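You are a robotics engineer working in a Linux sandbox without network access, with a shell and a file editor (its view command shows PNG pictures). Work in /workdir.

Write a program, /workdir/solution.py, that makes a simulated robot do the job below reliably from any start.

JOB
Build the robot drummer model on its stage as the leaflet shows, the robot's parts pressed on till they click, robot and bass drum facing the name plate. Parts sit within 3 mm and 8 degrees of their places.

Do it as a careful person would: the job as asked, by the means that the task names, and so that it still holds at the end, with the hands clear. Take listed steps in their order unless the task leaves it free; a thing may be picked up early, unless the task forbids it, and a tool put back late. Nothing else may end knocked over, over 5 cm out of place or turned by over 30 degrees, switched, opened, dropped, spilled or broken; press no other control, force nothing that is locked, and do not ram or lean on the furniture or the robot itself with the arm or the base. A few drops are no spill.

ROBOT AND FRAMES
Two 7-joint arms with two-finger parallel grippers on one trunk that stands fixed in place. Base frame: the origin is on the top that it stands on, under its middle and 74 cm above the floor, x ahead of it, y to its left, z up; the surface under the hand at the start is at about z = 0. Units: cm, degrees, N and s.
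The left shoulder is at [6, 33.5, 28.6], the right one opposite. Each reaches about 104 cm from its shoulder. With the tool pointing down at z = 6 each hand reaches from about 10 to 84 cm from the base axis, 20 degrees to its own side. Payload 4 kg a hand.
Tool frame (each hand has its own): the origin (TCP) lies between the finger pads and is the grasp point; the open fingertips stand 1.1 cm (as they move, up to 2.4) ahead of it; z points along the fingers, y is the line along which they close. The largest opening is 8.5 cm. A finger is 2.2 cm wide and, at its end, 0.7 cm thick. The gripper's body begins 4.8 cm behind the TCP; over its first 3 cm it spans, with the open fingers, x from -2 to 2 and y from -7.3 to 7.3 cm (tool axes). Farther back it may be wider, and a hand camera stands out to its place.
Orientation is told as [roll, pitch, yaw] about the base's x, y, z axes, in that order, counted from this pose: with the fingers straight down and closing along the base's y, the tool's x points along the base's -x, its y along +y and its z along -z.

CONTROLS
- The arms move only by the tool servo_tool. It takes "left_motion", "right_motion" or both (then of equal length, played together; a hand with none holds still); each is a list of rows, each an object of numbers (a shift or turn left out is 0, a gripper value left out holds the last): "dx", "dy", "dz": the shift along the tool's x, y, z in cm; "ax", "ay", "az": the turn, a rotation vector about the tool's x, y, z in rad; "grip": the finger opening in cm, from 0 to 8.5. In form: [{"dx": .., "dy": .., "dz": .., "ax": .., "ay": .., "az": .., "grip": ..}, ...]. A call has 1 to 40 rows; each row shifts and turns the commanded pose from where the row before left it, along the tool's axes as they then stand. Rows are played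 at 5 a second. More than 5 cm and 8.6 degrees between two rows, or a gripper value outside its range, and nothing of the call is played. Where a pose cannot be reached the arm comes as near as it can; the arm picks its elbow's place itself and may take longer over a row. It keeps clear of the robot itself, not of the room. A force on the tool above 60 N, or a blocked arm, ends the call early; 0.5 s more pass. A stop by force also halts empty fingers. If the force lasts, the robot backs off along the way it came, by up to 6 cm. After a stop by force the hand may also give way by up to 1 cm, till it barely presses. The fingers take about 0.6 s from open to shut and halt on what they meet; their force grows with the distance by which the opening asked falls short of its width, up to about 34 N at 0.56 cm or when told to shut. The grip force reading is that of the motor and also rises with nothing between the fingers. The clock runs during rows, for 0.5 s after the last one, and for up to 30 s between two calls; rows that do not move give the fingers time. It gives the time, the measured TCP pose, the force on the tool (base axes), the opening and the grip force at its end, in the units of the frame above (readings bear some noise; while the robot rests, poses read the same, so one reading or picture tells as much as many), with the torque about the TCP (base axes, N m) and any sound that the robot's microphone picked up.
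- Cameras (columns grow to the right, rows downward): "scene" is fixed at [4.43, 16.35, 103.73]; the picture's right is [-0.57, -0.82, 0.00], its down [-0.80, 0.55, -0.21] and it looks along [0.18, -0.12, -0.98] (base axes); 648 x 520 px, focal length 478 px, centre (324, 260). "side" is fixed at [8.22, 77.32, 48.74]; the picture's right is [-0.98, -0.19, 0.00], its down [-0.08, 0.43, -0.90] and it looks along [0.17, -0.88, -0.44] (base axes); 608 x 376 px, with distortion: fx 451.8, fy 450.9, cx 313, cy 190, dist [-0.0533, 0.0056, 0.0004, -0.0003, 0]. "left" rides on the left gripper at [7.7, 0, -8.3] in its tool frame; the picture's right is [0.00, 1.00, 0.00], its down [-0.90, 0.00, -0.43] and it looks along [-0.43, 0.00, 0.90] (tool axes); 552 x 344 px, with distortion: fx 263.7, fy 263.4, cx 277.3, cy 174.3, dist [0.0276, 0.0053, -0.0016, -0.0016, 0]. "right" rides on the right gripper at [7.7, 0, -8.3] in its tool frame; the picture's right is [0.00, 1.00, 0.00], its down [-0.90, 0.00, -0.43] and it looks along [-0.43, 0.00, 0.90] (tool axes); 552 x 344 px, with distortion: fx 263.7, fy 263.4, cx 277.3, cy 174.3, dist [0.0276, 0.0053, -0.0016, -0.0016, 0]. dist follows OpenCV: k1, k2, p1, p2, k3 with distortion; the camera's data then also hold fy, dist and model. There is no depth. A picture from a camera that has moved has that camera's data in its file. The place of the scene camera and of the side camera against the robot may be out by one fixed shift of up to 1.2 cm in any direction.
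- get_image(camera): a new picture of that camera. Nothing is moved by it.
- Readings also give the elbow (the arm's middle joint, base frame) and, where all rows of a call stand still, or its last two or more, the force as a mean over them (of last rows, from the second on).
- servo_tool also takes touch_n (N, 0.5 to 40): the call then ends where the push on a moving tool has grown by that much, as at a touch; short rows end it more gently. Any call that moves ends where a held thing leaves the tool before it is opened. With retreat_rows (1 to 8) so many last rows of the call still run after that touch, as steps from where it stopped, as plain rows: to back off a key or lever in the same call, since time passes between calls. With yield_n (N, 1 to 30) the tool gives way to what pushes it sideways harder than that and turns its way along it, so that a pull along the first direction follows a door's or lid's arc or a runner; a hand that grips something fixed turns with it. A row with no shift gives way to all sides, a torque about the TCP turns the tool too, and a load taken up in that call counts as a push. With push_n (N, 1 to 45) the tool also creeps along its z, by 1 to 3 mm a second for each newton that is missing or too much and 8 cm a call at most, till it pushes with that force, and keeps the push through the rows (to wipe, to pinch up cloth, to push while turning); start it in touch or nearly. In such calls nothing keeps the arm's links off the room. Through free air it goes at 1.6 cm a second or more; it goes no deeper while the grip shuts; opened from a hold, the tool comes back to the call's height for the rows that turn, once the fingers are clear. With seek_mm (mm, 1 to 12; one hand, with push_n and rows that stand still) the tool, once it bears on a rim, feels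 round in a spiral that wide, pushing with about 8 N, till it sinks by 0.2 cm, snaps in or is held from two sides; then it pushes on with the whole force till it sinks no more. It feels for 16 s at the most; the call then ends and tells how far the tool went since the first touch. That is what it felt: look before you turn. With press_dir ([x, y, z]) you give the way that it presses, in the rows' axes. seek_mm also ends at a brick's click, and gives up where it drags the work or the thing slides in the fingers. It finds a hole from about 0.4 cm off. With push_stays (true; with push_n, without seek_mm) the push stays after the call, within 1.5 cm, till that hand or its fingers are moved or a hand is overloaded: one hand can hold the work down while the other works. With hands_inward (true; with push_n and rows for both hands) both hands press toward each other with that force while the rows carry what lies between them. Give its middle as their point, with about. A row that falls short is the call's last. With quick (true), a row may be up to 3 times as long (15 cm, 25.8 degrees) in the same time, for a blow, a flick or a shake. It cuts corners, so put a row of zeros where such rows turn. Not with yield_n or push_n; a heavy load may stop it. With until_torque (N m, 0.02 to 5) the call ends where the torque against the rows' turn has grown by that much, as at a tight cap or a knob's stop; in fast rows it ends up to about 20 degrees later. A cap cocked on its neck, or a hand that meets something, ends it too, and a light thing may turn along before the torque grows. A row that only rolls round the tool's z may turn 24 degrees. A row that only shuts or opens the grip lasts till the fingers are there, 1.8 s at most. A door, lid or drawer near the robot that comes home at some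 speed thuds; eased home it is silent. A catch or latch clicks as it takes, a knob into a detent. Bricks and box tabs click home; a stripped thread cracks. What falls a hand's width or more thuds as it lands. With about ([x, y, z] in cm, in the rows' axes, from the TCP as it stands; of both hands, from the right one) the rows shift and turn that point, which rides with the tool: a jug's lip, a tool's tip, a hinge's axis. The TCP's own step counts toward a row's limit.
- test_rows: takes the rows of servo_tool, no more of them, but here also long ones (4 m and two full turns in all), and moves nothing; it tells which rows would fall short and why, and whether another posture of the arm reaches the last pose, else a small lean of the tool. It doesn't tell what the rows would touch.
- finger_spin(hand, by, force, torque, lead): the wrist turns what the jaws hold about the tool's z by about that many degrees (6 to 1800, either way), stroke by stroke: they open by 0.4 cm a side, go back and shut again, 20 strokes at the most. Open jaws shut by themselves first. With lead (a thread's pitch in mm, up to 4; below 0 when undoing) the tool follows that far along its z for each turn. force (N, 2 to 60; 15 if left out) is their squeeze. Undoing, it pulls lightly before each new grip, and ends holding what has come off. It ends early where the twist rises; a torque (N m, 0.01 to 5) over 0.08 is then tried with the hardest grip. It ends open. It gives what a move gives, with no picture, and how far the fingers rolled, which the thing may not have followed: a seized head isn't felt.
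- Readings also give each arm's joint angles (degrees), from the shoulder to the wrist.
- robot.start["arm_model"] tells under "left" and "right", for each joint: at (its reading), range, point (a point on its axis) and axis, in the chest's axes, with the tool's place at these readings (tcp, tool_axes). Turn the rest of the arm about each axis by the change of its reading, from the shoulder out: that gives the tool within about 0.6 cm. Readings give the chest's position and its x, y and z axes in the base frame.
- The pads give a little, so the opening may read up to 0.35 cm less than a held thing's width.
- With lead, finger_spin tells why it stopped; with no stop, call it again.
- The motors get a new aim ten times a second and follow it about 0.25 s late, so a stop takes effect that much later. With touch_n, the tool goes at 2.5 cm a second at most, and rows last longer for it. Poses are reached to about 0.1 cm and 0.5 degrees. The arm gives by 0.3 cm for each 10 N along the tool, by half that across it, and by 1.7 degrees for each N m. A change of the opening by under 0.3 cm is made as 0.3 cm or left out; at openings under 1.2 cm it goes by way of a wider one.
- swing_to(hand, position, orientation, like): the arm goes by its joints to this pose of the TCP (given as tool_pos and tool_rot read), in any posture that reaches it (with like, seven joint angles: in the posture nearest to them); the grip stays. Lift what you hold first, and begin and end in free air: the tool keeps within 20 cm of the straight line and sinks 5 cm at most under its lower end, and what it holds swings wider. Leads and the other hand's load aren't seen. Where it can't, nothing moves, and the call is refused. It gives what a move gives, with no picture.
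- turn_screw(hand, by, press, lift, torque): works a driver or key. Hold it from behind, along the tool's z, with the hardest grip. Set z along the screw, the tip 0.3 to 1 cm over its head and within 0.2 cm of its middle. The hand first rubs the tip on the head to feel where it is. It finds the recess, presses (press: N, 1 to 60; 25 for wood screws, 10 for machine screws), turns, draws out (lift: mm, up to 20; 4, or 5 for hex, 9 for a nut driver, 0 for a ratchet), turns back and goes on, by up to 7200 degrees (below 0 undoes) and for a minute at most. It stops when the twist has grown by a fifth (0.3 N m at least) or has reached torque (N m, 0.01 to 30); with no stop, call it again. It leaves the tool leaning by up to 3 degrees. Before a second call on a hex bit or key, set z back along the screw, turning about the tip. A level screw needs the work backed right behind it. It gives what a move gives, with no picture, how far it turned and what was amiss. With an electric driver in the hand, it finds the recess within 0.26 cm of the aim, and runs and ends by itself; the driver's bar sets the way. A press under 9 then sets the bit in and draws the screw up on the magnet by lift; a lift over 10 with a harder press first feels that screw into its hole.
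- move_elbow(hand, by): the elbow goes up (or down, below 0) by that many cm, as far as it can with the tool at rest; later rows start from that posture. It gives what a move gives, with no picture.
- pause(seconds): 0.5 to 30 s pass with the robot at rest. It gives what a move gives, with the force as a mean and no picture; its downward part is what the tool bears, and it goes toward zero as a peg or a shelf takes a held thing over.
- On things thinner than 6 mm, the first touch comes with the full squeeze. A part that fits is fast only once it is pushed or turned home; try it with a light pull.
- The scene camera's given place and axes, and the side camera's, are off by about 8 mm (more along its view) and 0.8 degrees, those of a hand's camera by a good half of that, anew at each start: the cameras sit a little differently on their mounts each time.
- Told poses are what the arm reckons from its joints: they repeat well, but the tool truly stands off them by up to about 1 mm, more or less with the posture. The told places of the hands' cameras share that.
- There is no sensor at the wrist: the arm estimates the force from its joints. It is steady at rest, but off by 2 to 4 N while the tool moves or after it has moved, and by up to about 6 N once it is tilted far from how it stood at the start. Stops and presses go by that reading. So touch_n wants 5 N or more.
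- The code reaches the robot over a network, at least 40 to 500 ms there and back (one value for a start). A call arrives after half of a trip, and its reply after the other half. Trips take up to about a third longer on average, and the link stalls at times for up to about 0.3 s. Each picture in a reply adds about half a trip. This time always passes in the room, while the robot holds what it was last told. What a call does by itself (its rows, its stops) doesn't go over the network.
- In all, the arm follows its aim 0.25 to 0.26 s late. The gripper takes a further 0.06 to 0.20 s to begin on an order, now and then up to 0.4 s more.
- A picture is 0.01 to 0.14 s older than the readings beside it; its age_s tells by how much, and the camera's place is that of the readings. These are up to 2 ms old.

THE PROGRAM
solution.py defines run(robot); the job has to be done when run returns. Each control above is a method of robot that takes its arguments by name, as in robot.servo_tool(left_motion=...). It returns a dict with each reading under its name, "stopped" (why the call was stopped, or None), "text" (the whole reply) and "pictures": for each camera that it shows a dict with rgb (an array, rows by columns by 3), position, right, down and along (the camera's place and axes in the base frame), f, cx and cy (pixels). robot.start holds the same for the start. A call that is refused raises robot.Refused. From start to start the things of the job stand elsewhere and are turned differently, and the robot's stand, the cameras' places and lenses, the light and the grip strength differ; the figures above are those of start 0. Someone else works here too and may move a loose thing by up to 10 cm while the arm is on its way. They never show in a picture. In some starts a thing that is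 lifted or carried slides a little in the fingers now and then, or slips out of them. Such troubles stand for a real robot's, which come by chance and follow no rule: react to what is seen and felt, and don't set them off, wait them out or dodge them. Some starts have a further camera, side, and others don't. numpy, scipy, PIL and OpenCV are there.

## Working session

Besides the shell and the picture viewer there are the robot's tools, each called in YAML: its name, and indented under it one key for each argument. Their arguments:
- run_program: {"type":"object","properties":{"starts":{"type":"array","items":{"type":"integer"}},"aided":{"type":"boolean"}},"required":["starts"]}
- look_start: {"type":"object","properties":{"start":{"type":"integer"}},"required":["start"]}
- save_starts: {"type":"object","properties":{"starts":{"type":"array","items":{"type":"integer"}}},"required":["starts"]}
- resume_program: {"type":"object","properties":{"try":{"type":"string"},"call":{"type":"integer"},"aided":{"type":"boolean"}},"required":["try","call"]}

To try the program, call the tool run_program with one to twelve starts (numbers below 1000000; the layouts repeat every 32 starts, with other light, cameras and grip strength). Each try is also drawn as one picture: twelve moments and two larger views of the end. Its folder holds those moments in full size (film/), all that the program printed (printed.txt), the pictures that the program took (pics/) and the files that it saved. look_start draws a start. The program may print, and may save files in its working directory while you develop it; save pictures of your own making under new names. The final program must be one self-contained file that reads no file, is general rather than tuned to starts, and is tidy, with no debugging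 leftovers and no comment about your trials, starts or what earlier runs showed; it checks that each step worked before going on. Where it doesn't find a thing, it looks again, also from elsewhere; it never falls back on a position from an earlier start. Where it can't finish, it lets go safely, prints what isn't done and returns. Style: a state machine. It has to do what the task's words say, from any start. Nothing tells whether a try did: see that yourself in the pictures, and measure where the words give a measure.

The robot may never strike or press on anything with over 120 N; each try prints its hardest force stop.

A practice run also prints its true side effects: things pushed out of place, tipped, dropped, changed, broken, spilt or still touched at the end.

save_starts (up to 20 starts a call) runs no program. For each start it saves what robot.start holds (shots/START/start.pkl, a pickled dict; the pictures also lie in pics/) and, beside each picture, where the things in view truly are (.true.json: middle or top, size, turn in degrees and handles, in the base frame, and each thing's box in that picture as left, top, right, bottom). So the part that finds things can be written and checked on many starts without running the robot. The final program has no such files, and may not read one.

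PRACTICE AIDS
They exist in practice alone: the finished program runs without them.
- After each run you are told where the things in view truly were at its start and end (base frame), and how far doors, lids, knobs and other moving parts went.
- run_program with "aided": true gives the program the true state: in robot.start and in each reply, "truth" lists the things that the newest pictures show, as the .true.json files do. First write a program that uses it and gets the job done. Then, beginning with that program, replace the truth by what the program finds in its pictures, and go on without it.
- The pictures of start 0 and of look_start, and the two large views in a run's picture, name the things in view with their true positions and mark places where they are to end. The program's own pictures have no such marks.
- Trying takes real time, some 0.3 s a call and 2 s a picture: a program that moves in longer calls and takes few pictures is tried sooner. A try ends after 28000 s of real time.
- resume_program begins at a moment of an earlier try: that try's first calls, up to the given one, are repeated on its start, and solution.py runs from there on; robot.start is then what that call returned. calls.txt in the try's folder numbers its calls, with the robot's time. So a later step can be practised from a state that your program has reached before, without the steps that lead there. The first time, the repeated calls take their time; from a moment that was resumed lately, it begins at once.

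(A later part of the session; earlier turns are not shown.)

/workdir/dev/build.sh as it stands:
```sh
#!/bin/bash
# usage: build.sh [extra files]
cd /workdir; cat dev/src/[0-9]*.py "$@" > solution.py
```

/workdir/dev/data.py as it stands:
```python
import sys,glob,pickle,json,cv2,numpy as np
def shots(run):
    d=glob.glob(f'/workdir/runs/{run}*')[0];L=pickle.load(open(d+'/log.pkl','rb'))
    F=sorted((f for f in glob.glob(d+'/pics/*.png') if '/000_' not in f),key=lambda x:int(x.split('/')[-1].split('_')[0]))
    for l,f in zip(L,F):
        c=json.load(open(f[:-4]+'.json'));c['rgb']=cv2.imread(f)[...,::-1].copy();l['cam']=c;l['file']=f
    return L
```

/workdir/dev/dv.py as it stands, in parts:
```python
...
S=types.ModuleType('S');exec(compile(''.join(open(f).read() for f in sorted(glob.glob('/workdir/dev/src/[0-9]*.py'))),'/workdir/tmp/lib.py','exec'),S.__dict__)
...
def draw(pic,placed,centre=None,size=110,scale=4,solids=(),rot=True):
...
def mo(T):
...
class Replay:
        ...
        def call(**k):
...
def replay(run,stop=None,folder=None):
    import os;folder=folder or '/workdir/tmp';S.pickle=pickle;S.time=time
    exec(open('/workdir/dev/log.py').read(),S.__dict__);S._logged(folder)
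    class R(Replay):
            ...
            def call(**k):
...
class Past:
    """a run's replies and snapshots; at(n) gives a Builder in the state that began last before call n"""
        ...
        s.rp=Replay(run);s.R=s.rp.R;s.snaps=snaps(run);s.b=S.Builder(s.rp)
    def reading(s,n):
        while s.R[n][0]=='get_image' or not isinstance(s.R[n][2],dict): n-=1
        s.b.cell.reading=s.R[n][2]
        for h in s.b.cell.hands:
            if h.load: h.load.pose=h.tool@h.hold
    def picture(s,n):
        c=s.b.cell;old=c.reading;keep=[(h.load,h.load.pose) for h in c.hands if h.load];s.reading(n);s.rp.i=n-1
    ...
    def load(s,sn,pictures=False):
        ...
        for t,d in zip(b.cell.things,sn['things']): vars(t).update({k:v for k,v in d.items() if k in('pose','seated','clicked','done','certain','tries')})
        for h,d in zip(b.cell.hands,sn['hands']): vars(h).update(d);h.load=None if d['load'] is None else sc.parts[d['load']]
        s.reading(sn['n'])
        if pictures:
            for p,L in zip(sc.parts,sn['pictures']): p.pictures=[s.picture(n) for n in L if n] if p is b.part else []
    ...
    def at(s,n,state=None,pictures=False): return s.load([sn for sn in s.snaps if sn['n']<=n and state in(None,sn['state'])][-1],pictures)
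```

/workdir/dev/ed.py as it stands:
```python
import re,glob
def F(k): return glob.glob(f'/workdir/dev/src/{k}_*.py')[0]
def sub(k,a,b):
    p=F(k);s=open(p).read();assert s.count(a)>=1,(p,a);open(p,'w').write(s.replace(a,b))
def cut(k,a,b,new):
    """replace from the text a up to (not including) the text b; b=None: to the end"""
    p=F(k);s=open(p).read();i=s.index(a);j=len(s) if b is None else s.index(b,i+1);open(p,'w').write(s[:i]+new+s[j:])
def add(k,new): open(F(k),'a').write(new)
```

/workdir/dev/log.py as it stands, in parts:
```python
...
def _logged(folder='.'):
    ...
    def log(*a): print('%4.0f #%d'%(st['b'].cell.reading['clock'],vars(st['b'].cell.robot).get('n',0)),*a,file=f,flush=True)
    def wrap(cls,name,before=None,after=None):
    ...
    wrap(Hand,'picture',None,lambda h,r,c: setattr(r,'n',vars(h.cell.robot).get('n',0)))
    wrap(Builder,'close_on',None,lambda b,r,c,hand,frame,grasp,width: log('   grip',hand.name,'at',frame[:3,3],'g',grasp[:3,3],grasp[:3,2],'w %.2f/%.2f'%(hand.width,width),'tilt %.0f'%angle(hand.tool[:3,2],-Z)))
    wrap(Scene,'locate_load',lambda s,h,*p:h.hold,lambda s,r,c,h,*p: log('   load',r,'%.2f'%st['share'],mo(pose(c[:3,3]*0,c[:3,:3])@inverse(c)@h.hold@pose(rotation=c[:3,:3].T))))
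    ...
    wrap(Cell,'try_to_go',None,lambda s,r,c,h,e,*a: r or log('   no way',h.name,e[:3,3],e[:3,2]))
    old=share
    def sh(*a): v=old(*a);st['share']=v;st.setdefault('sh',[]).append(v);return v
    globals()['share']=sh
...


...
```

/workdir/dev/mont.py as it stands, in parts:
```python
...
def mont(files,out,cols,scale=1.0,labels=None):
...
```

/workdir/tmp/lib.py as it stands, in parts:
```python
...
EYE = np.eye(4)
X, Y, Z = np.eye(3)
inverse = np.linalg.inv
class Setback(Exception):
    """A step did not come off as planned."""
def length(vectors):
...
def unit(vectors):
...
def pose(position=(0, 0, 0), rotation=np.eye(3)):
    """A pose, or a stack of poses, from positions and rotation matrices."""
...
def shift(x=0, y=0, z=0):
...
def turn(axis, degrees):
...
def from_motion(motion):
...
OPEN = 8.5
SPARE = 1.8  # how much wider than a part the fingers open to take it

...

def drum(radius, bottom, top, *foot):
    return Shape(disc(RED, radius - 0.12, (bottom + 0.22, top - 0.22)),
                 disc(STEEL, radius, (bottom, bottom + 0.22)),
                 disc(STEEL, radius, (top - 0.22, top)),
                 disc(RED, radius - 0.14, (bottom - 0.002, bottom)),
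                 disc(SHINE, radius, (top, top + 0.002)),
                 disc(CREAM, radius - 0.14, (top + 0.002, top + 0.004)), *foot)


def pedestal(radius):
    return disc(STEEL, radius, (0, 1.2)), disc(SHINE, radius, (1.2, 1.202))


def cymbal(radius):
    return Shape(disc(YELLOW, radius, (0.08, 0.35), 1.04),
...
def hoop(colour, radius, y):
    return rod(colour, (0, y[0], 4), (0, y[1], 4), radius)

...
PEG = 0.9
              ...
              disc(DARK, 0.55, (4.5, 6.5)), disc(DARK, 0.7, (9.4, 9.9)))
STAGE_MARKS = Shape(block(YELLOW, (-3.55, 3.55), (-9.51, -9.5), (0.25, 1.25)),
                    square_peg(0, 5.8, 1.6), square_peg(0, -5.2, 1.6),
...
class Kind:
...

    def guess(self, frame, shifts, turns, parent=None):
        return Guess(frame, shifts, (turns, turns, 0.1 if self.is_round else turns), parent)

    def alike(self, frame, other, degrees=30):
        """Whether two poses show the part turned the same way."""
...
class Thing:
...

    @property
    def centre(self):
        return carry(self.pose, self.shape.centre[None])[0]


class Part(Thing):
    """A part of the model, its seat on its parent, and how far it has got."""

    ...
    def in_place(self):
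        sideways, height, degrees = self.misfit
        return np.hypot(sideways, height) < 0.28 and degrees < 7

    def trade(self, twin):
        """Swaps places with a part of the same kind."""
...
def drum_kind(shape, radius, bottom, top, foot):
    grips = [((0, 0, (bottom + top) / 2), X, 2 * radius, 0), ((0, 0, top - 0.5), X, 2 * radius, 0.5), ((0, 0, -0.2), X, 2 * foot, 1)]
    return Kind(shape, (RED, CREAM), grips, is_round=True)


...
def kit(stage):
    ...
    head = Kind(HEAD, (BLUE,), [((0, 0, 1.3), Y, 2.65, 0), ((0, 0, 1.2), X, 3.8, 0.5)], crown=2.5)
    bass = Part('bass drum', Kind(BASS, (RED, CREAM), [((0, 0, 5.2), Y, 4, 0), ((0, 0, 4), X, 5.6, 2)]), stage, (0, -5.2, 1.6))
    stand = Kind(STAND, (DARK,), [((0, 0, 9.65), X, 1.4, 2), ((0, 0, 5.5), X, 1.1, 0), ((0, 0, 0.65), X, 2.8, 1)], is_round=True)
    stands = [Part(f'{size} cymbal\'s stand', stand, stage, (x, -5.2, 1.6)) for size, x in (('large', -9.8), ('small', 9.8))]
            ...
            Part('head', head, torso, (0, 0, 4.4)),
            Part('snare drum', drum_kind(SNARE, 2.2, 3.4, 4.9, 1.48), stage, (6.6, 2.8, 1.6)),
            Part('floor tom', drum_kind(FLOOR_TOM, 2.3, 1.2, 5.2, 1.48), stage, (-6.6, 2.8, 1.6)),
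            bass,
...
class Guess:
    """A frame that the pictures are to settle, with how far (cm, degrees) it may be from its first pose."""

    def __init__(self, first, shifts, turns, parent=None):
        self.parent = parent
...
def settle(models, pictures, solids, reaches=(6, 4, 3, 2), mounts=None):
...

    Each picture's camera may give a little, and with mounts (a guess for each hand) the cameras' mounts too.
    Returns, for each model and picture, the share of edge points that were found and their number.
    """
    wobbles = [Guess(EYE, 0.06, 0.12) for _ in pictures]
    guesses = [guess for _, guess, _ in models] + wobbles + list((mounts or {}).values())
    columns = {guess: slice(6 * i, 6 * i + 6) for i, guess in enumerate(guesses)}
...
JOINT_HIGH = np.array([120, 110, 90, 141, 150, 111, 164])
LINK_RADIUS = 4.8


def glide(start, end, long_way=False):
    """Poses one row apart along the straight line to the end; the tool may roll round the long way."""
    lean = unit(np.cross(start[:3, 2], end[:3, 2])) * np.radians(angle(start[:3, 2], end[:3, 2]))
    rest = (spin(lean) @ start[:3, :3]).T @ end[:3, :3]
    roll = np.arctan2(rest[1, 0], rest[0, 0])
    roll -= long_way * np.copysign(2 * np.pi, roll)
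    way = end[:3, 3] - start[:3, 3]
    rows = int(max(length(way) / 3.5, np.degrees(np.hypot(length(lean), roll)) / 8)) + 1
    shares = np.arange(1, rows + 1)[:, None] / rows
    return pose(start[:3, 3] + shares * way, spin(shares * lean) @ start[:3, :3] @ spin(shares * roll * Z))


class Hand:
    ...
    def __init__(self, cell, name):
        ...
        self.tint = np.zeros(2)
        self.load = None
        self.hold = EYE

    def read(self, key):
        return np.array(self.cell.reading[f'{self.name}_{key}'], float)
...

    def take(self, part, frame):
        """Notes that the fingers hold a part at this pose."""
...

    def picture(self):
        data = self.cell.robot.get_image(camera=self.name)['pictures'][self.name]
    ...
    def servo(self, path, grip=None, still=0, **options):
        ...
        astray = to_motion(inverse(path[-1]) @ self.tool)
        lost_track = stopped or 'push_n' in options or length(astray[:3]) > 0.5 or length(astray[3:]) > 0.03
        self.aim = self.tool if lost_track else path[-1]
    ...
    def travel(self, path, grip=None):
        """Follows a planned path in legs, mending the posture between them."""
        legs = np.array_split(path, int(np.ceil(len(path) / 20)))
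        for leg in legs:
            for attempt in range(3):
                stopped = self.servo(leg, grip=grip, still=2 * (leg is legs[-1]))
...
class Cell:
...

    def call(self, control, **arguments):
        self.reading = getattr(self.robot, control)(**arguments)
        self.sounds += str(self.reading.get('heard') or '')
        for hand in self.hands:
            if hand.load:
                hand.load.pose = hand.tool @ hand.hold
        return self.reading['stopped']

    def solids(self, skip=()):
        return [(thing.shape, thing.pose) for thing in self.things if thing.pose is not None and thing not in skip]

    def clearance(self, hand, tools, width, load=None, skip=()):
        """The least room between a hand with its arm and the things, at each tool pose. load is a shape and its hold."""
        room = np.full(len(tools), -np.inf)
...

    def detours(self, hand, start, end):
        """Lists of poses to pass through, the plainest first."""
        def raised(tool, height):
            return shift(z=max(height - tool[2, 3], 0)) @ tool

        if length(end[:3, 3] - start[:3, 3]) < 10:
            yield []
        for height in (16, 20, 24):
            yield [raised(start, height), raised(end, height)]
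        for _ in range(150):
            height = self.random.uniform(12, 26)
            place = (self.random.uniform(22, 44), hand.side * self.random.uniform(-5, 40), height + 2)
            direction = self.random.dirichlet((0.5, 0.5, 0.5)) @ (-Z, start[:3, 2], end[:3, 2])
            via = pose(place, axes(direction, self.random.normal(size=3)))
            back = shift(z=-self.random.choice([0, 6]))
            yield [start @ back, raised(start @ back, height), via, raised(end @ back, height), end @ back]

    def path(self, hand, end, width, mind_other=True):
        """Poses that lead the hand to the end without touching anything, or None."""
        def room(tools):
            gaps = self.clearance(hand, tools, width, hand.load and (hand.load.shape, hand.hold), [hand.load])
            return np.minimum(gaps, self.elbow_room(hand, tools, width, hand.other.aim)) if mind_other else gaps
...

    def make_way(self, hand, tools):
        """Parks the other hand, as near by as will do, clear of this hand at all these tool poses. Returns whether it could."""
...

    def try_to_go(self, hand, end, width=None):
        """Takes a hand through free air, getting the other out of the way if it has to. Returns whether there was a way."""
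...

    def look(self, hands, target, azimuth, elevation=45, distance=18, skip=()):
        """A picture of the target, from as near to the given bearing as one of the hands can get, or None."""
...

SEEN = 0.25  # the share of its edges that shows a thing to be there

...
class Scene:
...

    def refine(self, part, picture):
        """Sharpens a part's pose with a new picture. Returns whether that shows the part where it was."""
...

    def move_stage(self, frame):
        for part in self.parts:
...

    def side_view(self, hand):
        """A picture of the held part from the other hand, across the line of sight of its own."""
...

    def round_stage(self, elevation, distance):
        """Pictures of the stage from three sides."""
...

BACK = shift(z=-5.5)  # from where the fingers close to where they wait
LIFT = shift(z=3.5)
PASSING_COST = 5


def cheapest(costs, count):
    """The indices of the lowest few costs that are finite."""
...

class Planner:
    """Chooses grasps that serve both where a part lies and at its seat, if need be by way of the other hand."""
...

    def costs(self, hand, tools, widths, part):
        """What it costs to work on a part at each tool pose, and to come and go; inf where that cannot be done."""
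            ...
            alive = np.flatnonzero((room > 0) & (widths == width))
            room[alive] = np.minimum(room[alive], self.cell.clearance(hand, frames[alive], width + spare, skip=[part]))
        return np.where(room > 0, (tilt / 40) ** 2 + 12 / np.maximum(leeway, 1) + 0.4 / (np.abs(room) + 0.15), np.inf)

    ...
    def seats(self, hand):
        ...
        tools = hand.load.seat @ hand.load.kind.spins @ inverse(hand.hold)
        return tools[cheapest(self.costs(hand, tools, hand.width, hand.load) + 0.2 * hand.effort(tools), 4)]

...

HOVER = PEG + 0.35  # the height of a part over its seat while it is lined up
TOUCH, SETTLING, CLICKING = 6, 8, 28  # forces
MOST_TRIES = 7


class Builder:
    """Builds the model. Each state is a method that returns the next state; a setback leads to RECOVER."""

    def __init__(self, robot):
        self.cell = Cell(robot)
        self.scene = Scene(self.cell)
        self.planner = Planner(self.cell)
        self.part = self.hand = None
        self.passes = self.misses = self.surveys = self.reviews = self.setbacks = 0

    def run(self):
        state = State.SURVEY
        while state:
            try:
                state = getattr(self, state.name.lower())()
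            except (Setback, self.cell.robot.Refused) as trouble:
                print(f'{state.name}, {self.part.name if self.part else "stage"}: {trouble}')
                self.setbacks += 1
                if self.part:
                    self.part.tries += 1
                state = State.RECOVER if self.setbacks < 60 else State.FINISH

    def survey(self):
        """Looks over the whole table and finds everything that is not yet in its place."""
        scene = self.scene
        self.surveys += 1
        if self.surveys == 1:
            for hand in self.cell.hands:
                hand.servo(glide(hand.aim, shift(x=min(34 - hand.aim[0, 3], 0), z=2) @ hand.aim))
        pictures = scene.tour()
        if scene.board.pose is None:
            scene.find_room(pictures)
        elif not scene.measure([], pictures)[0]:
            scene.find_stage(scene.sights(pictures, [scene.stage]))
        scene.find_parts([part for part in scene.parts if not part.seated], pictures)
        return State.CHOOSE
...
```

```bash
cd /workdir; cat > /tmp/e.py <<'E'
from ed import *
# ---- models
sub(20,"SPARE = 1.8","SPARE = 1.5")
cut(21,"def drum(","def cymbal(",'''def drum(radius, bottom, top, *foot):
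    return Shape(disc(RED, radius - 0.09, (bottom + 0.24, top - 0.2)),
                 disc(STEEL, radius, (bottom, bottom + 0.24)),
                 disc(STEEL, radius, (top - 0.2, top)),
                 disc(RED, radius - 0.12, (bottom - 0.002, bottom)),
                 disc(SHINE, radius, (top, top + 0.002)),
                 disc(CREAM, radius - 0.11, (top + 0.002, top + 0.004)), *foot)


def pedestal(radius):
    return disc(STEEL, radius, (0, 1.1)), disc(SHINE, radius, (1.1, 1.102))


''')
sub(21,"(0, y[0], 4), (0, y[1], 4)","(0, y[0], 3.9), (0, y[1], 3.9)")
cut(21,"SNARE =","STAGE_MARKS =",'''SNARE = drum(2.2, 3.6, 4.88, *pedestal(1.5), disc(STEEL, 0.24, (1.1, 3.6)))
FLOOR_TOM = drum(2.3, 1.2, 5.2, disc(STEEL, 1.5, (0, 1.2)))
LARGE_TOM = drum(2, 1.1, 3.5, disc(STEEL, 1, (0, 1.1)))
SMALL_TOM = drum(1.5, 1.1, 2.7, disc(STEEL, 1, (0, 1.1)))
BASS = Shape(block(DARK, (-2, 2), (-1.8, 1.8), (0, 1.1), 0.17),
             hoop(RED, 2.7, (-1.73, 1.73)), hoop(RED, 2.68, (2, 2.002)),
             hoop(STEEL, 2.78, (-2, -1.73)), hoop(STEEL, 2.78, (1.73, 2)),
             hoop(CREAM, 2.68, (-2.002, -2)), hoop(DARK, 1.17, (-2.004, -2.002)), hoop(YELLOW, 0.39, (-2.006, -2.004)),
             disc(STEEL, 0.25, (6.6, 7.4)),
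             block(STEEL, (-3.2, 3.2), (-0.55, 0.55), (7.4, 7.8)),
             *mirrored(round_peg(2.6, 0, 7.8)))
STAND = Shape(*pedestal(1.39), disc(STEEL, 0.24, (1.1, 10.75)), disc(DARK, 0.58, (4.5, 6.5)), disc(DARK, 0.7, (9.4, 9.9)))
''')
cut(22,"    def guess(","    def alike(",'''    def guess(self, frame, shifts, leans, parent=None, start=None):
        return Guess(frame, shifts, (leans, leans, 0.1 if self.is_round else max(leans, 2.5)), parent, start)

''')
sub(22,"((0, 0, 5.2), Y, 4, 0), ((0, 0, 4), X, 5.6, 2)","((0, 0, 5.1), Y, 4, 0), ((0, 0, 3.9), X, 5.6, 2)")
sub(22,"((0, 0, 5.5), X, 1.1, 0), ((0, 0, 0.65), X, 2.8, 1)","((0, 0, 5.5), X, 1.2, 0), ((0, 0, 0.6), X, 2.8, 1)")
sub(22,"drum_kind(SNARE, 2.2, 3.4, 4.9, 1.48)","drum_kind(SNARE, 2.2, 3.6, 4.9, 1.5)")
sub(22,"1.2, 5.2, 1.48)","1.2, 5.2, 1.5)");sub(22,", 0.92)",", 1)")
sub(22,"""    grips = [((0, 0, (bottom + top) / 2), X, 2 * radius, 0), ((0, 0, top - 0.5), X, 2 * radius, 0.5), ((0, 0, -0.2), X, 2 * foot, 1)]
""","""    grips = [((0, 0, (bottom + top) / 2), X, 2 * radius, 0), ((0, 0, top - 0.5), X, 2 * radius, 0.5),
             ((0, 0, -0.2), X, 2 * foot, 1)]
""")
cut(22,"        sideways, height, degrees = self.misfit\n        return np.hypot","    def trade",'''        """Whether it sits on its seat; a part that is still to be pressed home may stand a little proud."""
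        sideways, height, degrees = self.misfit
        proud = 0.5 if self.kind.crown and not self.clicked else 0
        return np.hypot(sideways, max(height - proud, -height, 0)) < 0.28 and degrees < 7

''')
# ---- vision
cut(30,"    def __init__(self, first, shifts, turns, parent=None):","    @property\n    def pose(self):",'''    def __init__(self, likeliest, shifts, turns, parent=None, start=None):
        self.parent = parent
        self.first = inverse(parent.pose) @ likeliest if parent else likeliest
        self.spread = np.r_[np.ones(3) * shifts, np.ones(3) * np.radians(turns)]
        self.change = EYE if start is None else inverse(likeliest) @ start

''')
sub(30,"it may be from its first pose.","it may be from its likeliest pose.")
sub(30,"    wobbles = [Guess(EYE, 0.06, 0.12) for _ in pictures]\n","    wobbles = [Guess(EYE, 0.04 if picture is pictures[-1] else 0.08, 0.12) for picture in pictures]\n")
sub(30,"Each picture's camera may give a little, and with mounts (a guess for each hand) the cameras' mounts too.",
       "Each picture's camera may give a little, the last one least; with mounts (a guess for each hand) the mounts give too.")
# ---- motion
sub(40,"""        self.load = None
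        self.hold = EYE
""","""        self.load = None
        self.first_hold = EYE
        self.trail = []  # the way back from where it stands
""")
sub(40,"""    @property
    def other(self):""","""    @property
    def hold(self):
        \"\"\"The pose of the load in the tool's frame.\"\"\"
        return inverse(self.tool) @ self.load.pose

    @property
    def other(self):""")
cut(40,"    def take(self","    def picture(self)",'''    def take(self, part):
        self.load = part
        self.first_hold = self.hold

    def model(self, frame):
        """The load as it is to be fitted from this pose on: it can slide and swing between the pads, but not across them."""
        guess = Guess(self.tool, (0.4, 0.1, 0.4), (1.2, 8, 1.2), start=frame @ inverse(self.first_hold))
        return self.load.shape, guess, self.first_hold

''')
sub(40,"length(astray[:3]) > 0.5 or length(astray[3:]) > 0.03","length(astray[:3]) > 0.17 or length(astray[3:]) > 0.015")
sub(40,"""        legs = np.array_split(path, int(np.ceil(len(path) / 20)))
""","""        self.trail = [*path[-4::-3], self.aim] if len(path) > 3 else self.trail
        legs = np.array_split(path, int(np.ceil(len(path) / 20)))
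""")
sub(40,"for attempt in range(3):","for _ in range(3):")
cut(40,"    def call(self","    def solids(",'''    def call(self, control, **arguments):
        holds = {hand: hand.hold for hand in self.hands if hand.load}
        self.reading = getattr(self.robot, control)(**arguments)
        self.sounds += str(self.reading.get('heard') or '')
        for hand, hold in holds.items():
            hand.load.pose = hand.tool @ hold
        return self.reading['stopped']

    def pictures(self, hand):
        """A picture from each hand, this one's last."""
        return [hand.other.picture(), hand.picture()]

''')
cut(40,"    def detours(","    def path(",'''    def detours(self, hand, start, end):
        """Lists of poses to pass through, the plainest first."""
        def raised(tool, height):
            return shift(z=max(height - tool[2, 3], 0)) @ tool

        if length(end[:3, 3] - start[:3, 3]) < 10:
            yield []
        for height in (8, 12, 16, 20, 24)[0 if hand.load else 2:]:
            yield [raised(start, height), raised(end, height)]
        for count in range(1, len(hand.trail) + 1):
            yield [*hand.trail[:count], raised(hand.trail[count - 1], 20), raised(end, 20)]
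        for _ in range(150):
            height = self.random.uniform(12, 26)
            place = (self.random.uniform(22, 44), hand.side * self.random.uniform(-5, 40), height + 2)
            direction = self.random.dirichlet((0.5, 0.5, 0.5)) @ (-Z, start[:3, 2], end[:3, 2])
            via = pose(place, axes(direction, self.random.normal(size=3)))
            steps = [shift(z=-6), pose(self.random.normal((0, 0, -3), 6)), EYE]
            first, last = (tool @ steps[self.random.integers(3)] for tool in (start, end))
            yield [first, raised(first, height), via, raised(last, height), last]

''')
cut(40,"    def make_way(","    def try_to_go(",'''    def park(self, hand, cost):
        """Takes a hand to the parking place that is nearest and has the least cost. Returns whether it could."""
        places = np.array(list(itertools.product((24, 32, 40), hand.side * np.array([14, 26, 38, 50, 62]), [24])))
        parks = (pose(places, TOOL_DOWN)[:, None] @ turn(Z, np.array([10, 90, 170, 260]))).reshape(-1, 4, 4)
        parks = parks[(self.clearance(hand, parks, OPEN) > 2) & (hand.leeway(parks) > 3)]
        for index in np.argsort(hand.effort(parks) + [cost(park) for park in parks])[:6]:
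            path = self.path(hand, parks[index], hand.width)
            if path is not None:
                hand.travel(path)
                return True
        return False

    def make_way(self, hand, tools):
        """Gets the other hand clear of this hand at all these tool poses. Returns whether it could."""
        return (self.elbow_room(hand, tools, OPEN, hand.other.aim).min() > 1.8
                or self.park(hand.other, lambda park: -5 * min(self.elbow_room(hand, tools[::-2], OPEN, park).min(), 5)))

''')
cut(40,"    def look(self",None,'''    def aim_camera(self, hands, target, bearings, costs):
        """Points a hand's camera at the target from a cheap bearing (azimuth, elevation, distance). Returns the hand or None."""
        lines = directions(bearings)
        cameras = pose(target + bearings[:, 2:] * lines, axes(-lines, np.cross(lines, Z)))[:, None] @ turn(Z, range(0, 360, 45))
        choices = []
        for hand in hands:
            tools = cameras.reshape(-1, 4, 4) @ inverse(hand.camera)
            cost = np.repeat(costs, cameras.shape[1]) + 0.5 * hand.effort(tools) + (angle(tools[:, :3, 2], -Z) / 50) ** 2
            order = cheapest(np.where(hand.leeway(tools) > 6, cost, np.inf), 400)
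            order = order[self.clearance(hand, tools[order], OPEN) > 1.5]
            if hand.other.load and len(order):
                stands = (hand.other.aim, inverse(LIFT) @ hand.other.aim, inverse(LIFT) @ hand.other.aim @ BACK)
                room = np.min([self.elbow_room(hand, tools[order], OPEN, stand) for stand in stands], 0)
                order = order[cheapest(np.where(room > 2.2, cost[order] + 6 / np.maximum(room, 1), np.inf), 20)]
            choices += [(cost[index], hand, tools[index]) for index in order[:12:3]]
        for _, hand, tool in sorted(choices, key=lambda choice: choice[0]):
            if self.try_to_go(hand, tool, OPEN):
                return hand
        return None

    def look(self, hands, target, azimuth, elevation=45, distance=18, skip=()):
        """A picture of the target, from as near to the given bearing as one of the hands can get, or None."""
        changes = np.array(list(itertools.product((0, -20, 20, -45, 45), (0, 12, 25, 40), (0, 4, 9))))
        changes = changes[changes[:, 1] + elevation < 90]
        bearings = changes + (azimuth, elevation, distance)
        hidden = blocked(target, target + bearings[:, 2:] * directions(bearings), self.solids(skip))
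        hand = self.aim_camera(hands, target, bearings, np.abs(changes) @ (0.06, 0.1, 0.3) + 4 * hidden)
        return hand and hand.picture()
''')
sub(40,"LINK_RADIUS = 4.8\n",'''LINK_RADIUS = 4.8
BACK = shift(z=-5.5)  # from where the fingers close to where they wait
LIFT = shift(z=3.5)


def cheapest(costs, count):
    """The indices of the lowest few costs that are finite."""
    order = np.argsort(costs)[:count]
    return order[np.isfinite(costs[order])]


def directions(bearings):
    """Unit vectors for rows that begin with an azimuth and an elevation."""
    return (turn(Z, bearings[:, 0]) @ turn(Y, -bearings[:, 1]))[:, :3, 0]
''')
cut(60,"BACK = shift","class Planner","PASSING_COST = 5\n\n\n")
sub(60,"    def costs(self, hand, tools, widths, part):","    def costs(self, hand, tools, widths, part, slack=0.0):")
sub(60,"""            room[alive] = np.minimum(room[alive], self.cell.clearance(hand, frames[alive], width + spare, skip=[part]))
""","""            room[alive] = np.minimum(room[alive], self.cell.clearance(hand, frames[alive], width + spare, skip=[part]) + slack)
""")
sub(60,"self.costs(hand, tools, hand.width, hand.load) + 0.2","self.costs(hand, tools, hand.width, hand.load, slack=0.2) + 0.2")
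# ---- scene
sub(50,"SEEN = 0.25","SEEN = 0.22")
cut(50,"    def refine(","    def move_stage(",'''    def refine(self, part, pictures):
        """Sharpens a part's pose. Returns whether the last picture shows the part where it was."""
        guess = part.kind.guess(part.pose, 0.3, 6)
        found, counts = settle([(part.shape, guess, EYE)], pictures, self.solids([part]), (7, 4, 3, 2))
        if share(found[0, -1], counts[0, -1]) < SEEN:
            return False
        gap = self.headroom(part.shape, guess.pose[None])[0]
        part.pose = shift(z=-0.6 * gap * (abs(gap) < 0.4)) @ guess.pose
        return True

    def locate_load(self, hand, pictures):
        """Measures how the part sits in the fingers, where it may have slid. Returns whether it was seen."""
        part, sights, results = hand.load, self.sights(pictures, [hand.load]), []
        starts = hand.tool @ from_motion(self.random.normal(size=(8, 6)) * np.linspace(0, (1.2, 0, 1.2, 0, 0.3, 0), 8))
        slid, _ = climb(lambda tools: likeness(part.shape, tools @ hand.hold, sights), starts, (0, 0, 1.5),
                        (0.5, 0.1, 0.5), (2, 14, 2), self.random, rounds=7)
        for frame, favour in ((part.pose, 1.15), (slid[0] @ hand.hold, 1)):
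            _, guess, offset = model = hand.model(frame)
            seen = share(*settle([model], pictures, self.solids([part]), (7, 4, 3, 2)))
            results.append((seen * favour, guess.pose @ offset))
        seen, frame = max(results, key=lambda result: result[0])
        if seen > SEEN:
            part.pose = frame
        return seen > SEEN

    def model(self, part, stage):
        """A part as it is to be fitted, in a hand or on its seat."""
        for hand in self.cell.hands:
            if hand.load is part:
                return hand.model(part.pose)
        return part.shape, part.kind.guess(part.seat, *(0.04, 0.4) if part.done else (0.12, 2), stage, part.pose), EYE

    def measure(self, parts, pictures):
        """Fits the stage and these parts together. Returns whether the stage, and each part, were seen."""
        stage = Guess(self.stage.pose, (0.4, 0.4, 0.03), (0.1, 0.1, 1.5))
        models = [(STAGE, stage, EYE), *(self.model(part, stage) for part in parts)]
        found, counts = settle(models, pictures, self.solids([self.stage, *parts]), (7, 4, 3, 2, 2))
        seen = [share(*row) > SEEN for row in zip(found, counts)]
        if seen[0]:
            self.move_stage(stage.pose)
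            for part, (_, guess, offset) in itertools.compress(zip(parts, models[1:]), seen[1:]):
                part.pose = guess.pose @ offset
        return seen

    def find_stage_again(self, pictures):
        if not self.measure([], pictures)[0]:
            self.find_stage(self.sights(pictures, [self.stage]))

''')
cut(50,"    def side_view(","    def round_stage(",'''    def watch(self, hand):
        """Brings the other hand's camera to where it sees the held part and its peg across the view of this hand's own."""
        part = hand.load
        hovering, target = shift(z=1.2) @ part.seat, part.seat[:3, 3] + Z
        tool = hovering @ inverse(hand.hold)
        bearings = np.array(list(itertools.product(range(0, 360, 15), (18, 28, 40, 55), (16, 20, 25))))
        eyes = target + bearings[:, 2:] * directions(bearings)
        solids = [*self.solids([part]), (gripper(hand.width), tool)]
        hidden = [blocked(point, eyes, solids, 0) for point in (target, target, *carry(hovering, part.shape.skin[0][:14]))]
        across = angle(directions(bearings), unit((tool @ hand.camera)[:3, 3] - target))
        costs = 8 * np.mean(hidden, 0) + ((across - 90) / 30) ** 2 + bearings[:, 1:] @ (0.04, 0.25)
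        self.cell.aim_camera([hand.other], target, bearings, costs)

''')
# ---- builder
cut(70,"HOVER =",None,'''HOVER = PEG + 0.35  # the height of a part over its seat while it is lined up
TOUCH, SETTLING, COAXING, CLICKING = 6, 8, 12, 28  # forces
MOST_TRIES = 8


class Builder:
    """Builds the model. Each state is a method that returns the next state; a setback leads to RECOVER."""

    def __init__(self, robot):
        self.cell = Cell(robot)
        self.scene = Scene(self.cell)
        self.planner = Planner(self.cell)
        self.part = self.hand = None
        self.surveys = self.reviews = self.setbacks = 0
        self.passes = self.misses = self.stumbles = 0  # since the part was picked up

    def run(self):
        state = State.SURVEY
        while state:
            try:
                state = getattr(self, state.name.lower())()
            except (Setback, self.cell.robot.Refused) as trouble:
                print(f'{state.name}, {self.part.name if self.part else "stage"}: {trouble}')
                self.setbacks += 1
                self.stumbles += 1
                if self.part:
                    self.part.tries += 1
                state = State.RECOVER if self.setbacks < 60 else State.FINISH

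    def survey(self):
        """Looks over the whole table and finds everything that is not yet in its place."""
        scene = self.scene
        self.surveys += 1
        if self.surveys == 1:
            for hand in self.cell.hands:
                hand.servo(glide(hand.aim, shift(x=min(34 - hand.aim[0, 3], 0), z=2) @ hand.aim))
        pictures = scene.tour()
        if scene.board.pose is None:
            scene.find_room(pictures)
        else:
            scene.find_stage_again(pictures)
        scene.find_parts([part for part in scene.parts if not part.seated], pictures)
        return State.CHOOSE

    def choose(self):
        """Takes the first part in the leaflet's order that is still to do and has something to stand on."""
        if self.scene.board.pose is None:
            return State.SURVEY if self.surveys < 3 else State.FINISH
        self.part = next((part for part in self.scene.parts if not part.done and part.tries < MOST_TRIES
                          and (part.parent is self.scene.stage or part.parent.done)), None)
        if self.part is None:
            return State.REVIEW
        return State.CHECK if self.part.seated else State.FIND

    def find(self):
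        """Makes sure where the part lies and which way round."""
        part = self.part
        for twin in self.scene.parts:
            if twin.kind is part.kind and not twin.seated and twin.pose is not None and (part.pose is None or part.tries % 2):
                part.trade(twin)
        if part.pose is not None and (part.certain or self.scene.inspect(part)):
            return State.PICK
        part.tries += 2
        return State.SURVEY if self.surveys < 6 else State.CHOOSE

    def pick(self):
        part = self.part
        for hand, grasp, width in self.planner.picks(part):
            if self.cell.try_to_go(hand, part.pose @ grasp @ BACK, width + SPARE):
                break
        else:
            raise Setback('there is no way to grip it')
        self.hand, part.certain = hand, False
        self.passes = self.misses = self.stumbles = 0
        if not self.scene.refine(part, [*part.pictures[:3], hand.picture()]):
            raise Setback('it is not where it was')
        self.close_on(hand, grasp, width)
        hand.slide(LIFT @ hand.aim, step=0.8)
        return State.CARRY

    def close_on(self, hand, grasp, width):
        """Feels its way to the grasp, shuts the fingers and checks that they hold something of the right width."""
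        tool = self.part.pose @ grasp
        hand.slide(tool @ shift(z=-2.5), touch_n=TOUCH + 2)
        if hand.slide(tool, step=0.35, touch_n=TOUCH + 1):
            if length(hand.tool[:3, 3] - tool[:3, 3]) > 0.45:
                raise Setback('the fingers met something on the way')
            hand.slide(hand.aim @ shift(z=-0.15))
        hand.grip(0)
        if abs(hand.width - width) > 0.45:
            hand.grip(width + SPARE)
            raise Setback('the fingers did not close on it')
        hand.take(self.part)

    def let_go(self, hand):
        hand.load = None
        hand.grip(hand.width + SPARE)
        hand.slide(hand.aim @ BACK, step=1.2)

    def feel_load(self):
        if self.hand.width < EMPTY:
            raise Setback('it has slipped from the fingers')

    def carry(self):
        """Takes the part to its seat if the grasp allows, and has the other hand's camera watch."""
        hand = self.hand
        self.feel_load()
        self.scene.locate_load(hand, [hand.picture()])
        if self.stumbles > 2 or self.part.tries >= MOST_TRIES:
            return State.SET_DOWN
        if any(self.cell.try_to_go(hand, LIFT @ tool) for tool in self.planner.seats(hand)):
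            self.scene.watch(hand)
            return State.LINE_UP
        return State.PASS_ON if self.passes < 2 else State.SET_DOWN

    def pass_on(self):
        """Hands the part over to the other hand."""
        part, giver, taker = self.part, self.hand, self.hand.other
        self.passes += 1
        at_seat = self.planner.table(taker, part, part.seat).min(0)
        for _, tool, grasp, width in self.planner.meetings(giver, part, giver.hold, giver.width, at_seat):
            if self.cell.try_to_go(giver, tool) and self.cell.try_to_go(taker, part.pose @ grasp @ BACK, width + SPARE):
                break
        else:
            return State.SET_DOWN
        self.feel_load()
        pictures = self.cell.pictures(taker)
        if not (self.scene.locate_load(giver, pictures) and self.scene.refine(part, pictures)):
            raise Setback('the other hand does not see it')
        self.close_on(taker, grasp, width)
        self.hand = taker
        self.let_go(giver)
        return State.CARRY

    def measure_load(self):
        """Measures the held part against its seat, in pictures from both hands."""
        self.feel_load()
        pictures = self.cell.pictures(self.hand)
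        if not self.scene.locate_load(self.hand, pictures):
            raise Setback('it is not to be seen in the fingers')
        if not self.scene.measure_seat(self.part, pictures):
            raise Setback('its seat is not where it was')

    def over_seat(self, height):
        """The aim that holds the part this far over its seat."""
        return shift(z=height) @ self.part.seat @ inverse(self.part.pose) @ self.hand.aim

    def line_up(self):
        """Holds the socket just over the peg."""
        for _ in range(5):
            self.measure_load()
            sideways, height, degrees = self.part.misfit
            if sideways < 0.15 and PEG < height < HOVER + 0.4 and degrees < 3:
                return State.SEAT
            if degrees > 12 or sideways > 2:
                raise Setback('it has shifted in the fingers')
            if height > HOVER + 1 or height < PEG + 0.1:
                self.hand.slide(self.over_seat(HOVER + 0.6), touch_n=TOUCH + 2)
            self.hand.slide(self.over_seat(HOVER), step=0.3, still=2, touch_n=TOUCH + 2)
        raise Setback('it does not hold still over its peg')

    def seat(self):
        """Lowers the part onto its peg by touch, pushes it home and lets go. After a miss it tries a little to one side."""
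        part, hand = self.part, self.hand
        nudge = pose(turn(Z, 137 * self.misses)[:3, 0] * 0.09 * np.sqrt(max(self.misses - 1, 0)))
        centred = length(carry(inverse(hand.hold), 0.7 * fingertip_reach(hand.width) * Z[None])[0, :2]) < 1.3
        self.cell.sounds = ''
        hand.slide(nudge @ self.over_seat(HOVER - 0.1), still=1)
        hand.slide(shift(z=-0.35 - part.misfit[1]) @ hand.aim, step=0.12, touch_n=TOUCH)
        if centred and part.misfit[1] > 0.3:
            hand.push(COAXING)
        if part.misfit[1] < 0.62:
            hand.push(CLICKING if part.kind.crown and centred else SETTLING)
            self.measure_load()
        if part.misfit[1] > (0.55 if part.kind.crown else 0.3) or part.misfit[2] > 9:
            hand.slide(shift(z=2) @ hand.aim, step=0.6)
            self.misses += 1
            if self.misses % 5 == 0:
                raise Setback('it does not go onto its peg')
            return State.LINE_UP
        part.seated, part.clicked = True, 'snap' in self.cell.sounds
        self.let_go(hand)
        return State.CHECK

    def check(self):
        """Looks whether the part sits in its place."""
        part, scene = self.part, self.scene
        if not (scene.measure_seat(part, self.cell.pictures(self.hand)) and part.in_place):
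            part.pose = part.seat
            pictures = scene.round_stage(40, 24)
            scene.find_stage_again(pictures)
            if not (scene.measure_seat(part, pictures) and part.in_place):
                scene.unseat(part)
                raise Setback('it does not sit in its place')
        if part.kind.crown and not part.clicked:
            return State.PRESS
        part.done = True
        return State.CHOOSE

    def press(self):
        """Presses one of the robot's parts home with the shut fingertips."""
        part = self.part
        for hand, tool in self.planner.presses(part):
            if self.cell.try_to_go(hand, LIFT @ tool, 0):
                break
        else:
            raise Setback('there is no way to press it')
        self.hand, self.cell.sounds = hand, ''
        hand.slide(shift(z=0.6) @ tool, touch_n=TOUCH + 2)
        hand.slide(shift(z=-0.9) @ tool, step=0.15, touch_n=TOUCH)
        hand.push(CLICKING + 2 * part.tries)
        part.clicked = 'snap' in self.cell.sounds
        hand.slide(shift(z=1.5) @ LIFT @ tool)
        hand.grip(4)
        if not part.clicked:
            raise Setback('it did not click')
        return State.CHECK

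    def set_down(self):
        """Puts the part on a free spot of the board, to take it anew."""
        hand = self.hand
        self.part.tries += 1
        for tool in self.planner.rests(hand):
            if self.cell.try_to_go(hand, LIFT @ tool):
                hand.slide(shift(z=-1.5) @ tool, step=0.3, touch_n=TOUCH)
                self.let_go(hand)
                return State.CHOOSE
        raise Setback('there is no place to put it down')

    def recover(self):
        """Draws the hands back, and finds out whether the part is still held and the stage still in its place."""
        scene = self.scene
        for hand in self.cell.hands:
            if hand.load and hand.width < EMPTY:
                hand.load.pose = shift(z=2 - hand.load.centre[2]) @ hand.load.pose
                hand.load = None
            self.cell.withdraw(hand)
        if scene.board.pose is not None and not scene.measure([], self.cell.pictures(self.cell.hands[0]))[0]:
            scene.find_stage_again(scene.round_stage(55, 28))
        return State.CARRY if self.hand and self.hand.load else State.CHOOSE

    def review(self):
        """Looks the whole model over; what has come out of place is done again."""
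        scene, done = self.scene, [part for part in self.scene.parts if part.done]
        self.reviews += 1
        seen = scene.measure(done, scene.round_stage(35, 24))
        doubtful = [part for part, there in zip(done, seen[1:]) if not (there and part.in_place)]
        for part in doubtful:
            part.done = False
        return State.CHOOSE if doubtful and self.reviews < 4 else State.FINISH

    def finish(self):
        """Takes the hands clear and tells what is not done."""
        for hand in self.cell.hands * 2:
            with contextlib.suppress(Setback, self.cell.robot.Refused):
                if hand.load:
                    hand.slide(shift(z=-hand.load.centre[2]) @ hand.aim, step=0.7, touch_n=TOUCH + 2)
                    self.let_go(hand)
                self.cell.withdraw(hand)
                self.cell.park(hand, lambda park: abs(abs(park[1, 3]) - 38))
        missing = [part.name for part in self.scene.parts if not part.done]
        print('Not done: ' + ', '.join(missing) if missing else 'The drummer is built.')


def run(robot):
    Builder(robot).run()
''')
sub(70,"MOST_TRIES = 8\n","EMPTY = 0.3  # an opening with nothing between the fingers\nMOST_TRIES = 8\n")
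sub(50,"    def find_stage_again(",'''    def measure_seat(self, part, pictures):
        """Fits the stage, a part and what it stands on. Returns whether the stage and the part were seen."""
        return all(self.measure([part] if part.parent is self.stage else [part, part.parent], pictures)[:2])

    def find_stage_again(''')
s=open('/workdir/dev/log.py').read()
s=s.replace("lambda b,r,c,hand,frame,grasp,width: log('   grip',hand.name,'at',frame[:3,3]","lambda b,r,c,hand,grasp,width: log('   grip',hand.name,'at',b.part.pose[:3,3]")
s=s.replace("    old=share\n","    wrap(Scene,'watch',None,lambda s,r,c,h: log('   watch',(h.other.tool@h.other.camera)[:3,3]-h.load.seat[:3,3],'own',(h.tool@h.camera)[:3,3]-h.load.seat[:3,3]))\n    old=share\n")
open('/workdir/dev/log.py','w').write(s)
s=open('/workdir/dev/dv.py').read()
s=s.replace("""        s.b.cell.reading=s.R[n][2]
        for h in s.b.cell.hands:
            if h.load: h.load.pose=h.tool@h.hold
""","""        holds={h:h.hold for h in s.b.cell.hands if h.load and move};s.b.cell.reading=s.R[n][2]
        for h,k in holds.items(): h.load.pose=h.tool@k
""").replace("def reading(s,n):","def reading(s,n,move=True):").replace("        s.reading(sn['n'])\n","        s.reading(sn['n'],False)\n").replace("vars(h).update(d);","vars(h).update({k:v for k,v in d.items() if k!='hold'});h.first_hold=d.get('first_hold',d.get('hold'));")
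open('/workdir/dev/dv.py','w').write(s)
E
dev/py /tmp/e.py; dev/build.sh; python3 dev/lint.py | grep -v "unused local"
cat > /tmp/t.py <<'E'
from dv import *
P=Past('019_start3')
for n in (50,98,150,502,590,626,650,692,813,835):
    b=P.at(n,'LINE_UP') if n not in (50,98) else P.at(n+3,'LINE_UP');c=b.cell;h=b.hand;got=[]
    c.try_to_go=lambda hand,tool,w=None: got.append((hand,tool,c.path(hand,tool,8.5) is not None))
    t=time.time();b.scene.watch(h)
    print(b.part.name,h.name,'own',(h.tool@h.camera)[:3,3]-b.part.seat[:3,3],[((T@x.camera)[:3,3]-b.part.seat[:3,3],ok) for x,T,ok in got],'%.1f'%(time.time()-t))
b=P.at(596,'LINE_UP');P.reading(596);pics=[P.picture(596),P.picture(594 if P.R[594][0]=='get_image' else 593)];print([p.hand.name for p in pics])
print(mo(S.inverse(b.part.seat)@b.part.pose),b.scene.locate_load(b.hand,pics),b.scene.measure([b.part],pics),b.part.pose[:3,3]-b.part.seat[:3,3],b.part.misfit, 'tool',b.hand.tool[:3,3])
mont([draw(p,[(b.part.shape,b.part.pose)],size=120,scale=4,solids=b.scene.solids([b.part])) for p in pics],'/workdir/tmp/a.png',2)
E
dev/py /tmp/t.py 2>&1 | sed 's/array//g'
```

```text
unused globals []
long [722, 773, 1235, 1356, 1365, 1540, 1564, 1581]
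legs right own [-7.46 -0.82 16.91] [(([18.37,  4.92,  7.18]), True), (([15.61, 15.61, 12.74]), True), (([22.07,  0.  , 12.74]), True), (([16.81, 16.81,  8.73]), False)] 1.1
right arm left own [-4.47 -0.58 15.  ] [(([ 11.89, -20.59,   8.73]), True), (([ -4.92, -18.37,   7.18]), True), (([ 11.04, -19.12,  12.74]), True), (([ 11.89, -20.59,   8.73]), True)] 0.1
head left own [ 0.91 -7.48 14.91] [(([ 20.59, -11.89,   8.73]), True), (([ -6.15, -22.97,   8.73]), True)] 0.2
snare drum right own [-1.97  9.72 14.62] [] 0.1
snare drum right own [-1.99  9.7  13.2 ] [] 0.1
floor tom left own [ 0.63 -9.77 13.59] [(([-22.07,   0.  ,  12.74]), False)] 0.7
bass drum right own [ 0.97 -7.86 17.63] [(([ 4.92, 18.37,  7.18]), True), (([-5.71, 21.32, 12.74]), True), (([11.89, 20.59,  8.73]), True), (([ 0.  , 23.78,  8.73]), True)] 0.4
small tom right own [ 4.97 -5.68 15.29] [(([-11.04,  19.12,  12.74]), True), (([-6.15, 22.97,  8.73]), True), (([ 0.  , 23.78,  8.73]), True), (([ 6.15, 22.97,  8.73]), True)] 0.1
small cymbal's stand right own [ 4.49 -6.08 18.61] [(([-9.51, 16.47,  7.18]), True), (([-11.04,  19.12,  12.74]), True), (([-4.92, 18.37,  7.18]), True), (([-7.66, 13.27, 13.86]), True)] 0.2
small cymbal right own [-8.18  6.24 11.74] [(([ 6.15, 22.97,  8.73]), True), (([-16.81, -16.81,   8.73]), False), (([ 6.15, 22.97,  8.73]), True), (([ 0.  , 23.78,  8.73]), True)] 0.8
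['left', 'right']
[-0.01  0.09  1.28  0.09  0.05  0.  ] True [np.True_, np.True_] [-0.13  0.35  1.46] (np.float64(0.3733849712648868), np.float64(1.4583858333397335), np.float64(1.6388112047799517)) tool [35.41  9.23  9.18]
```

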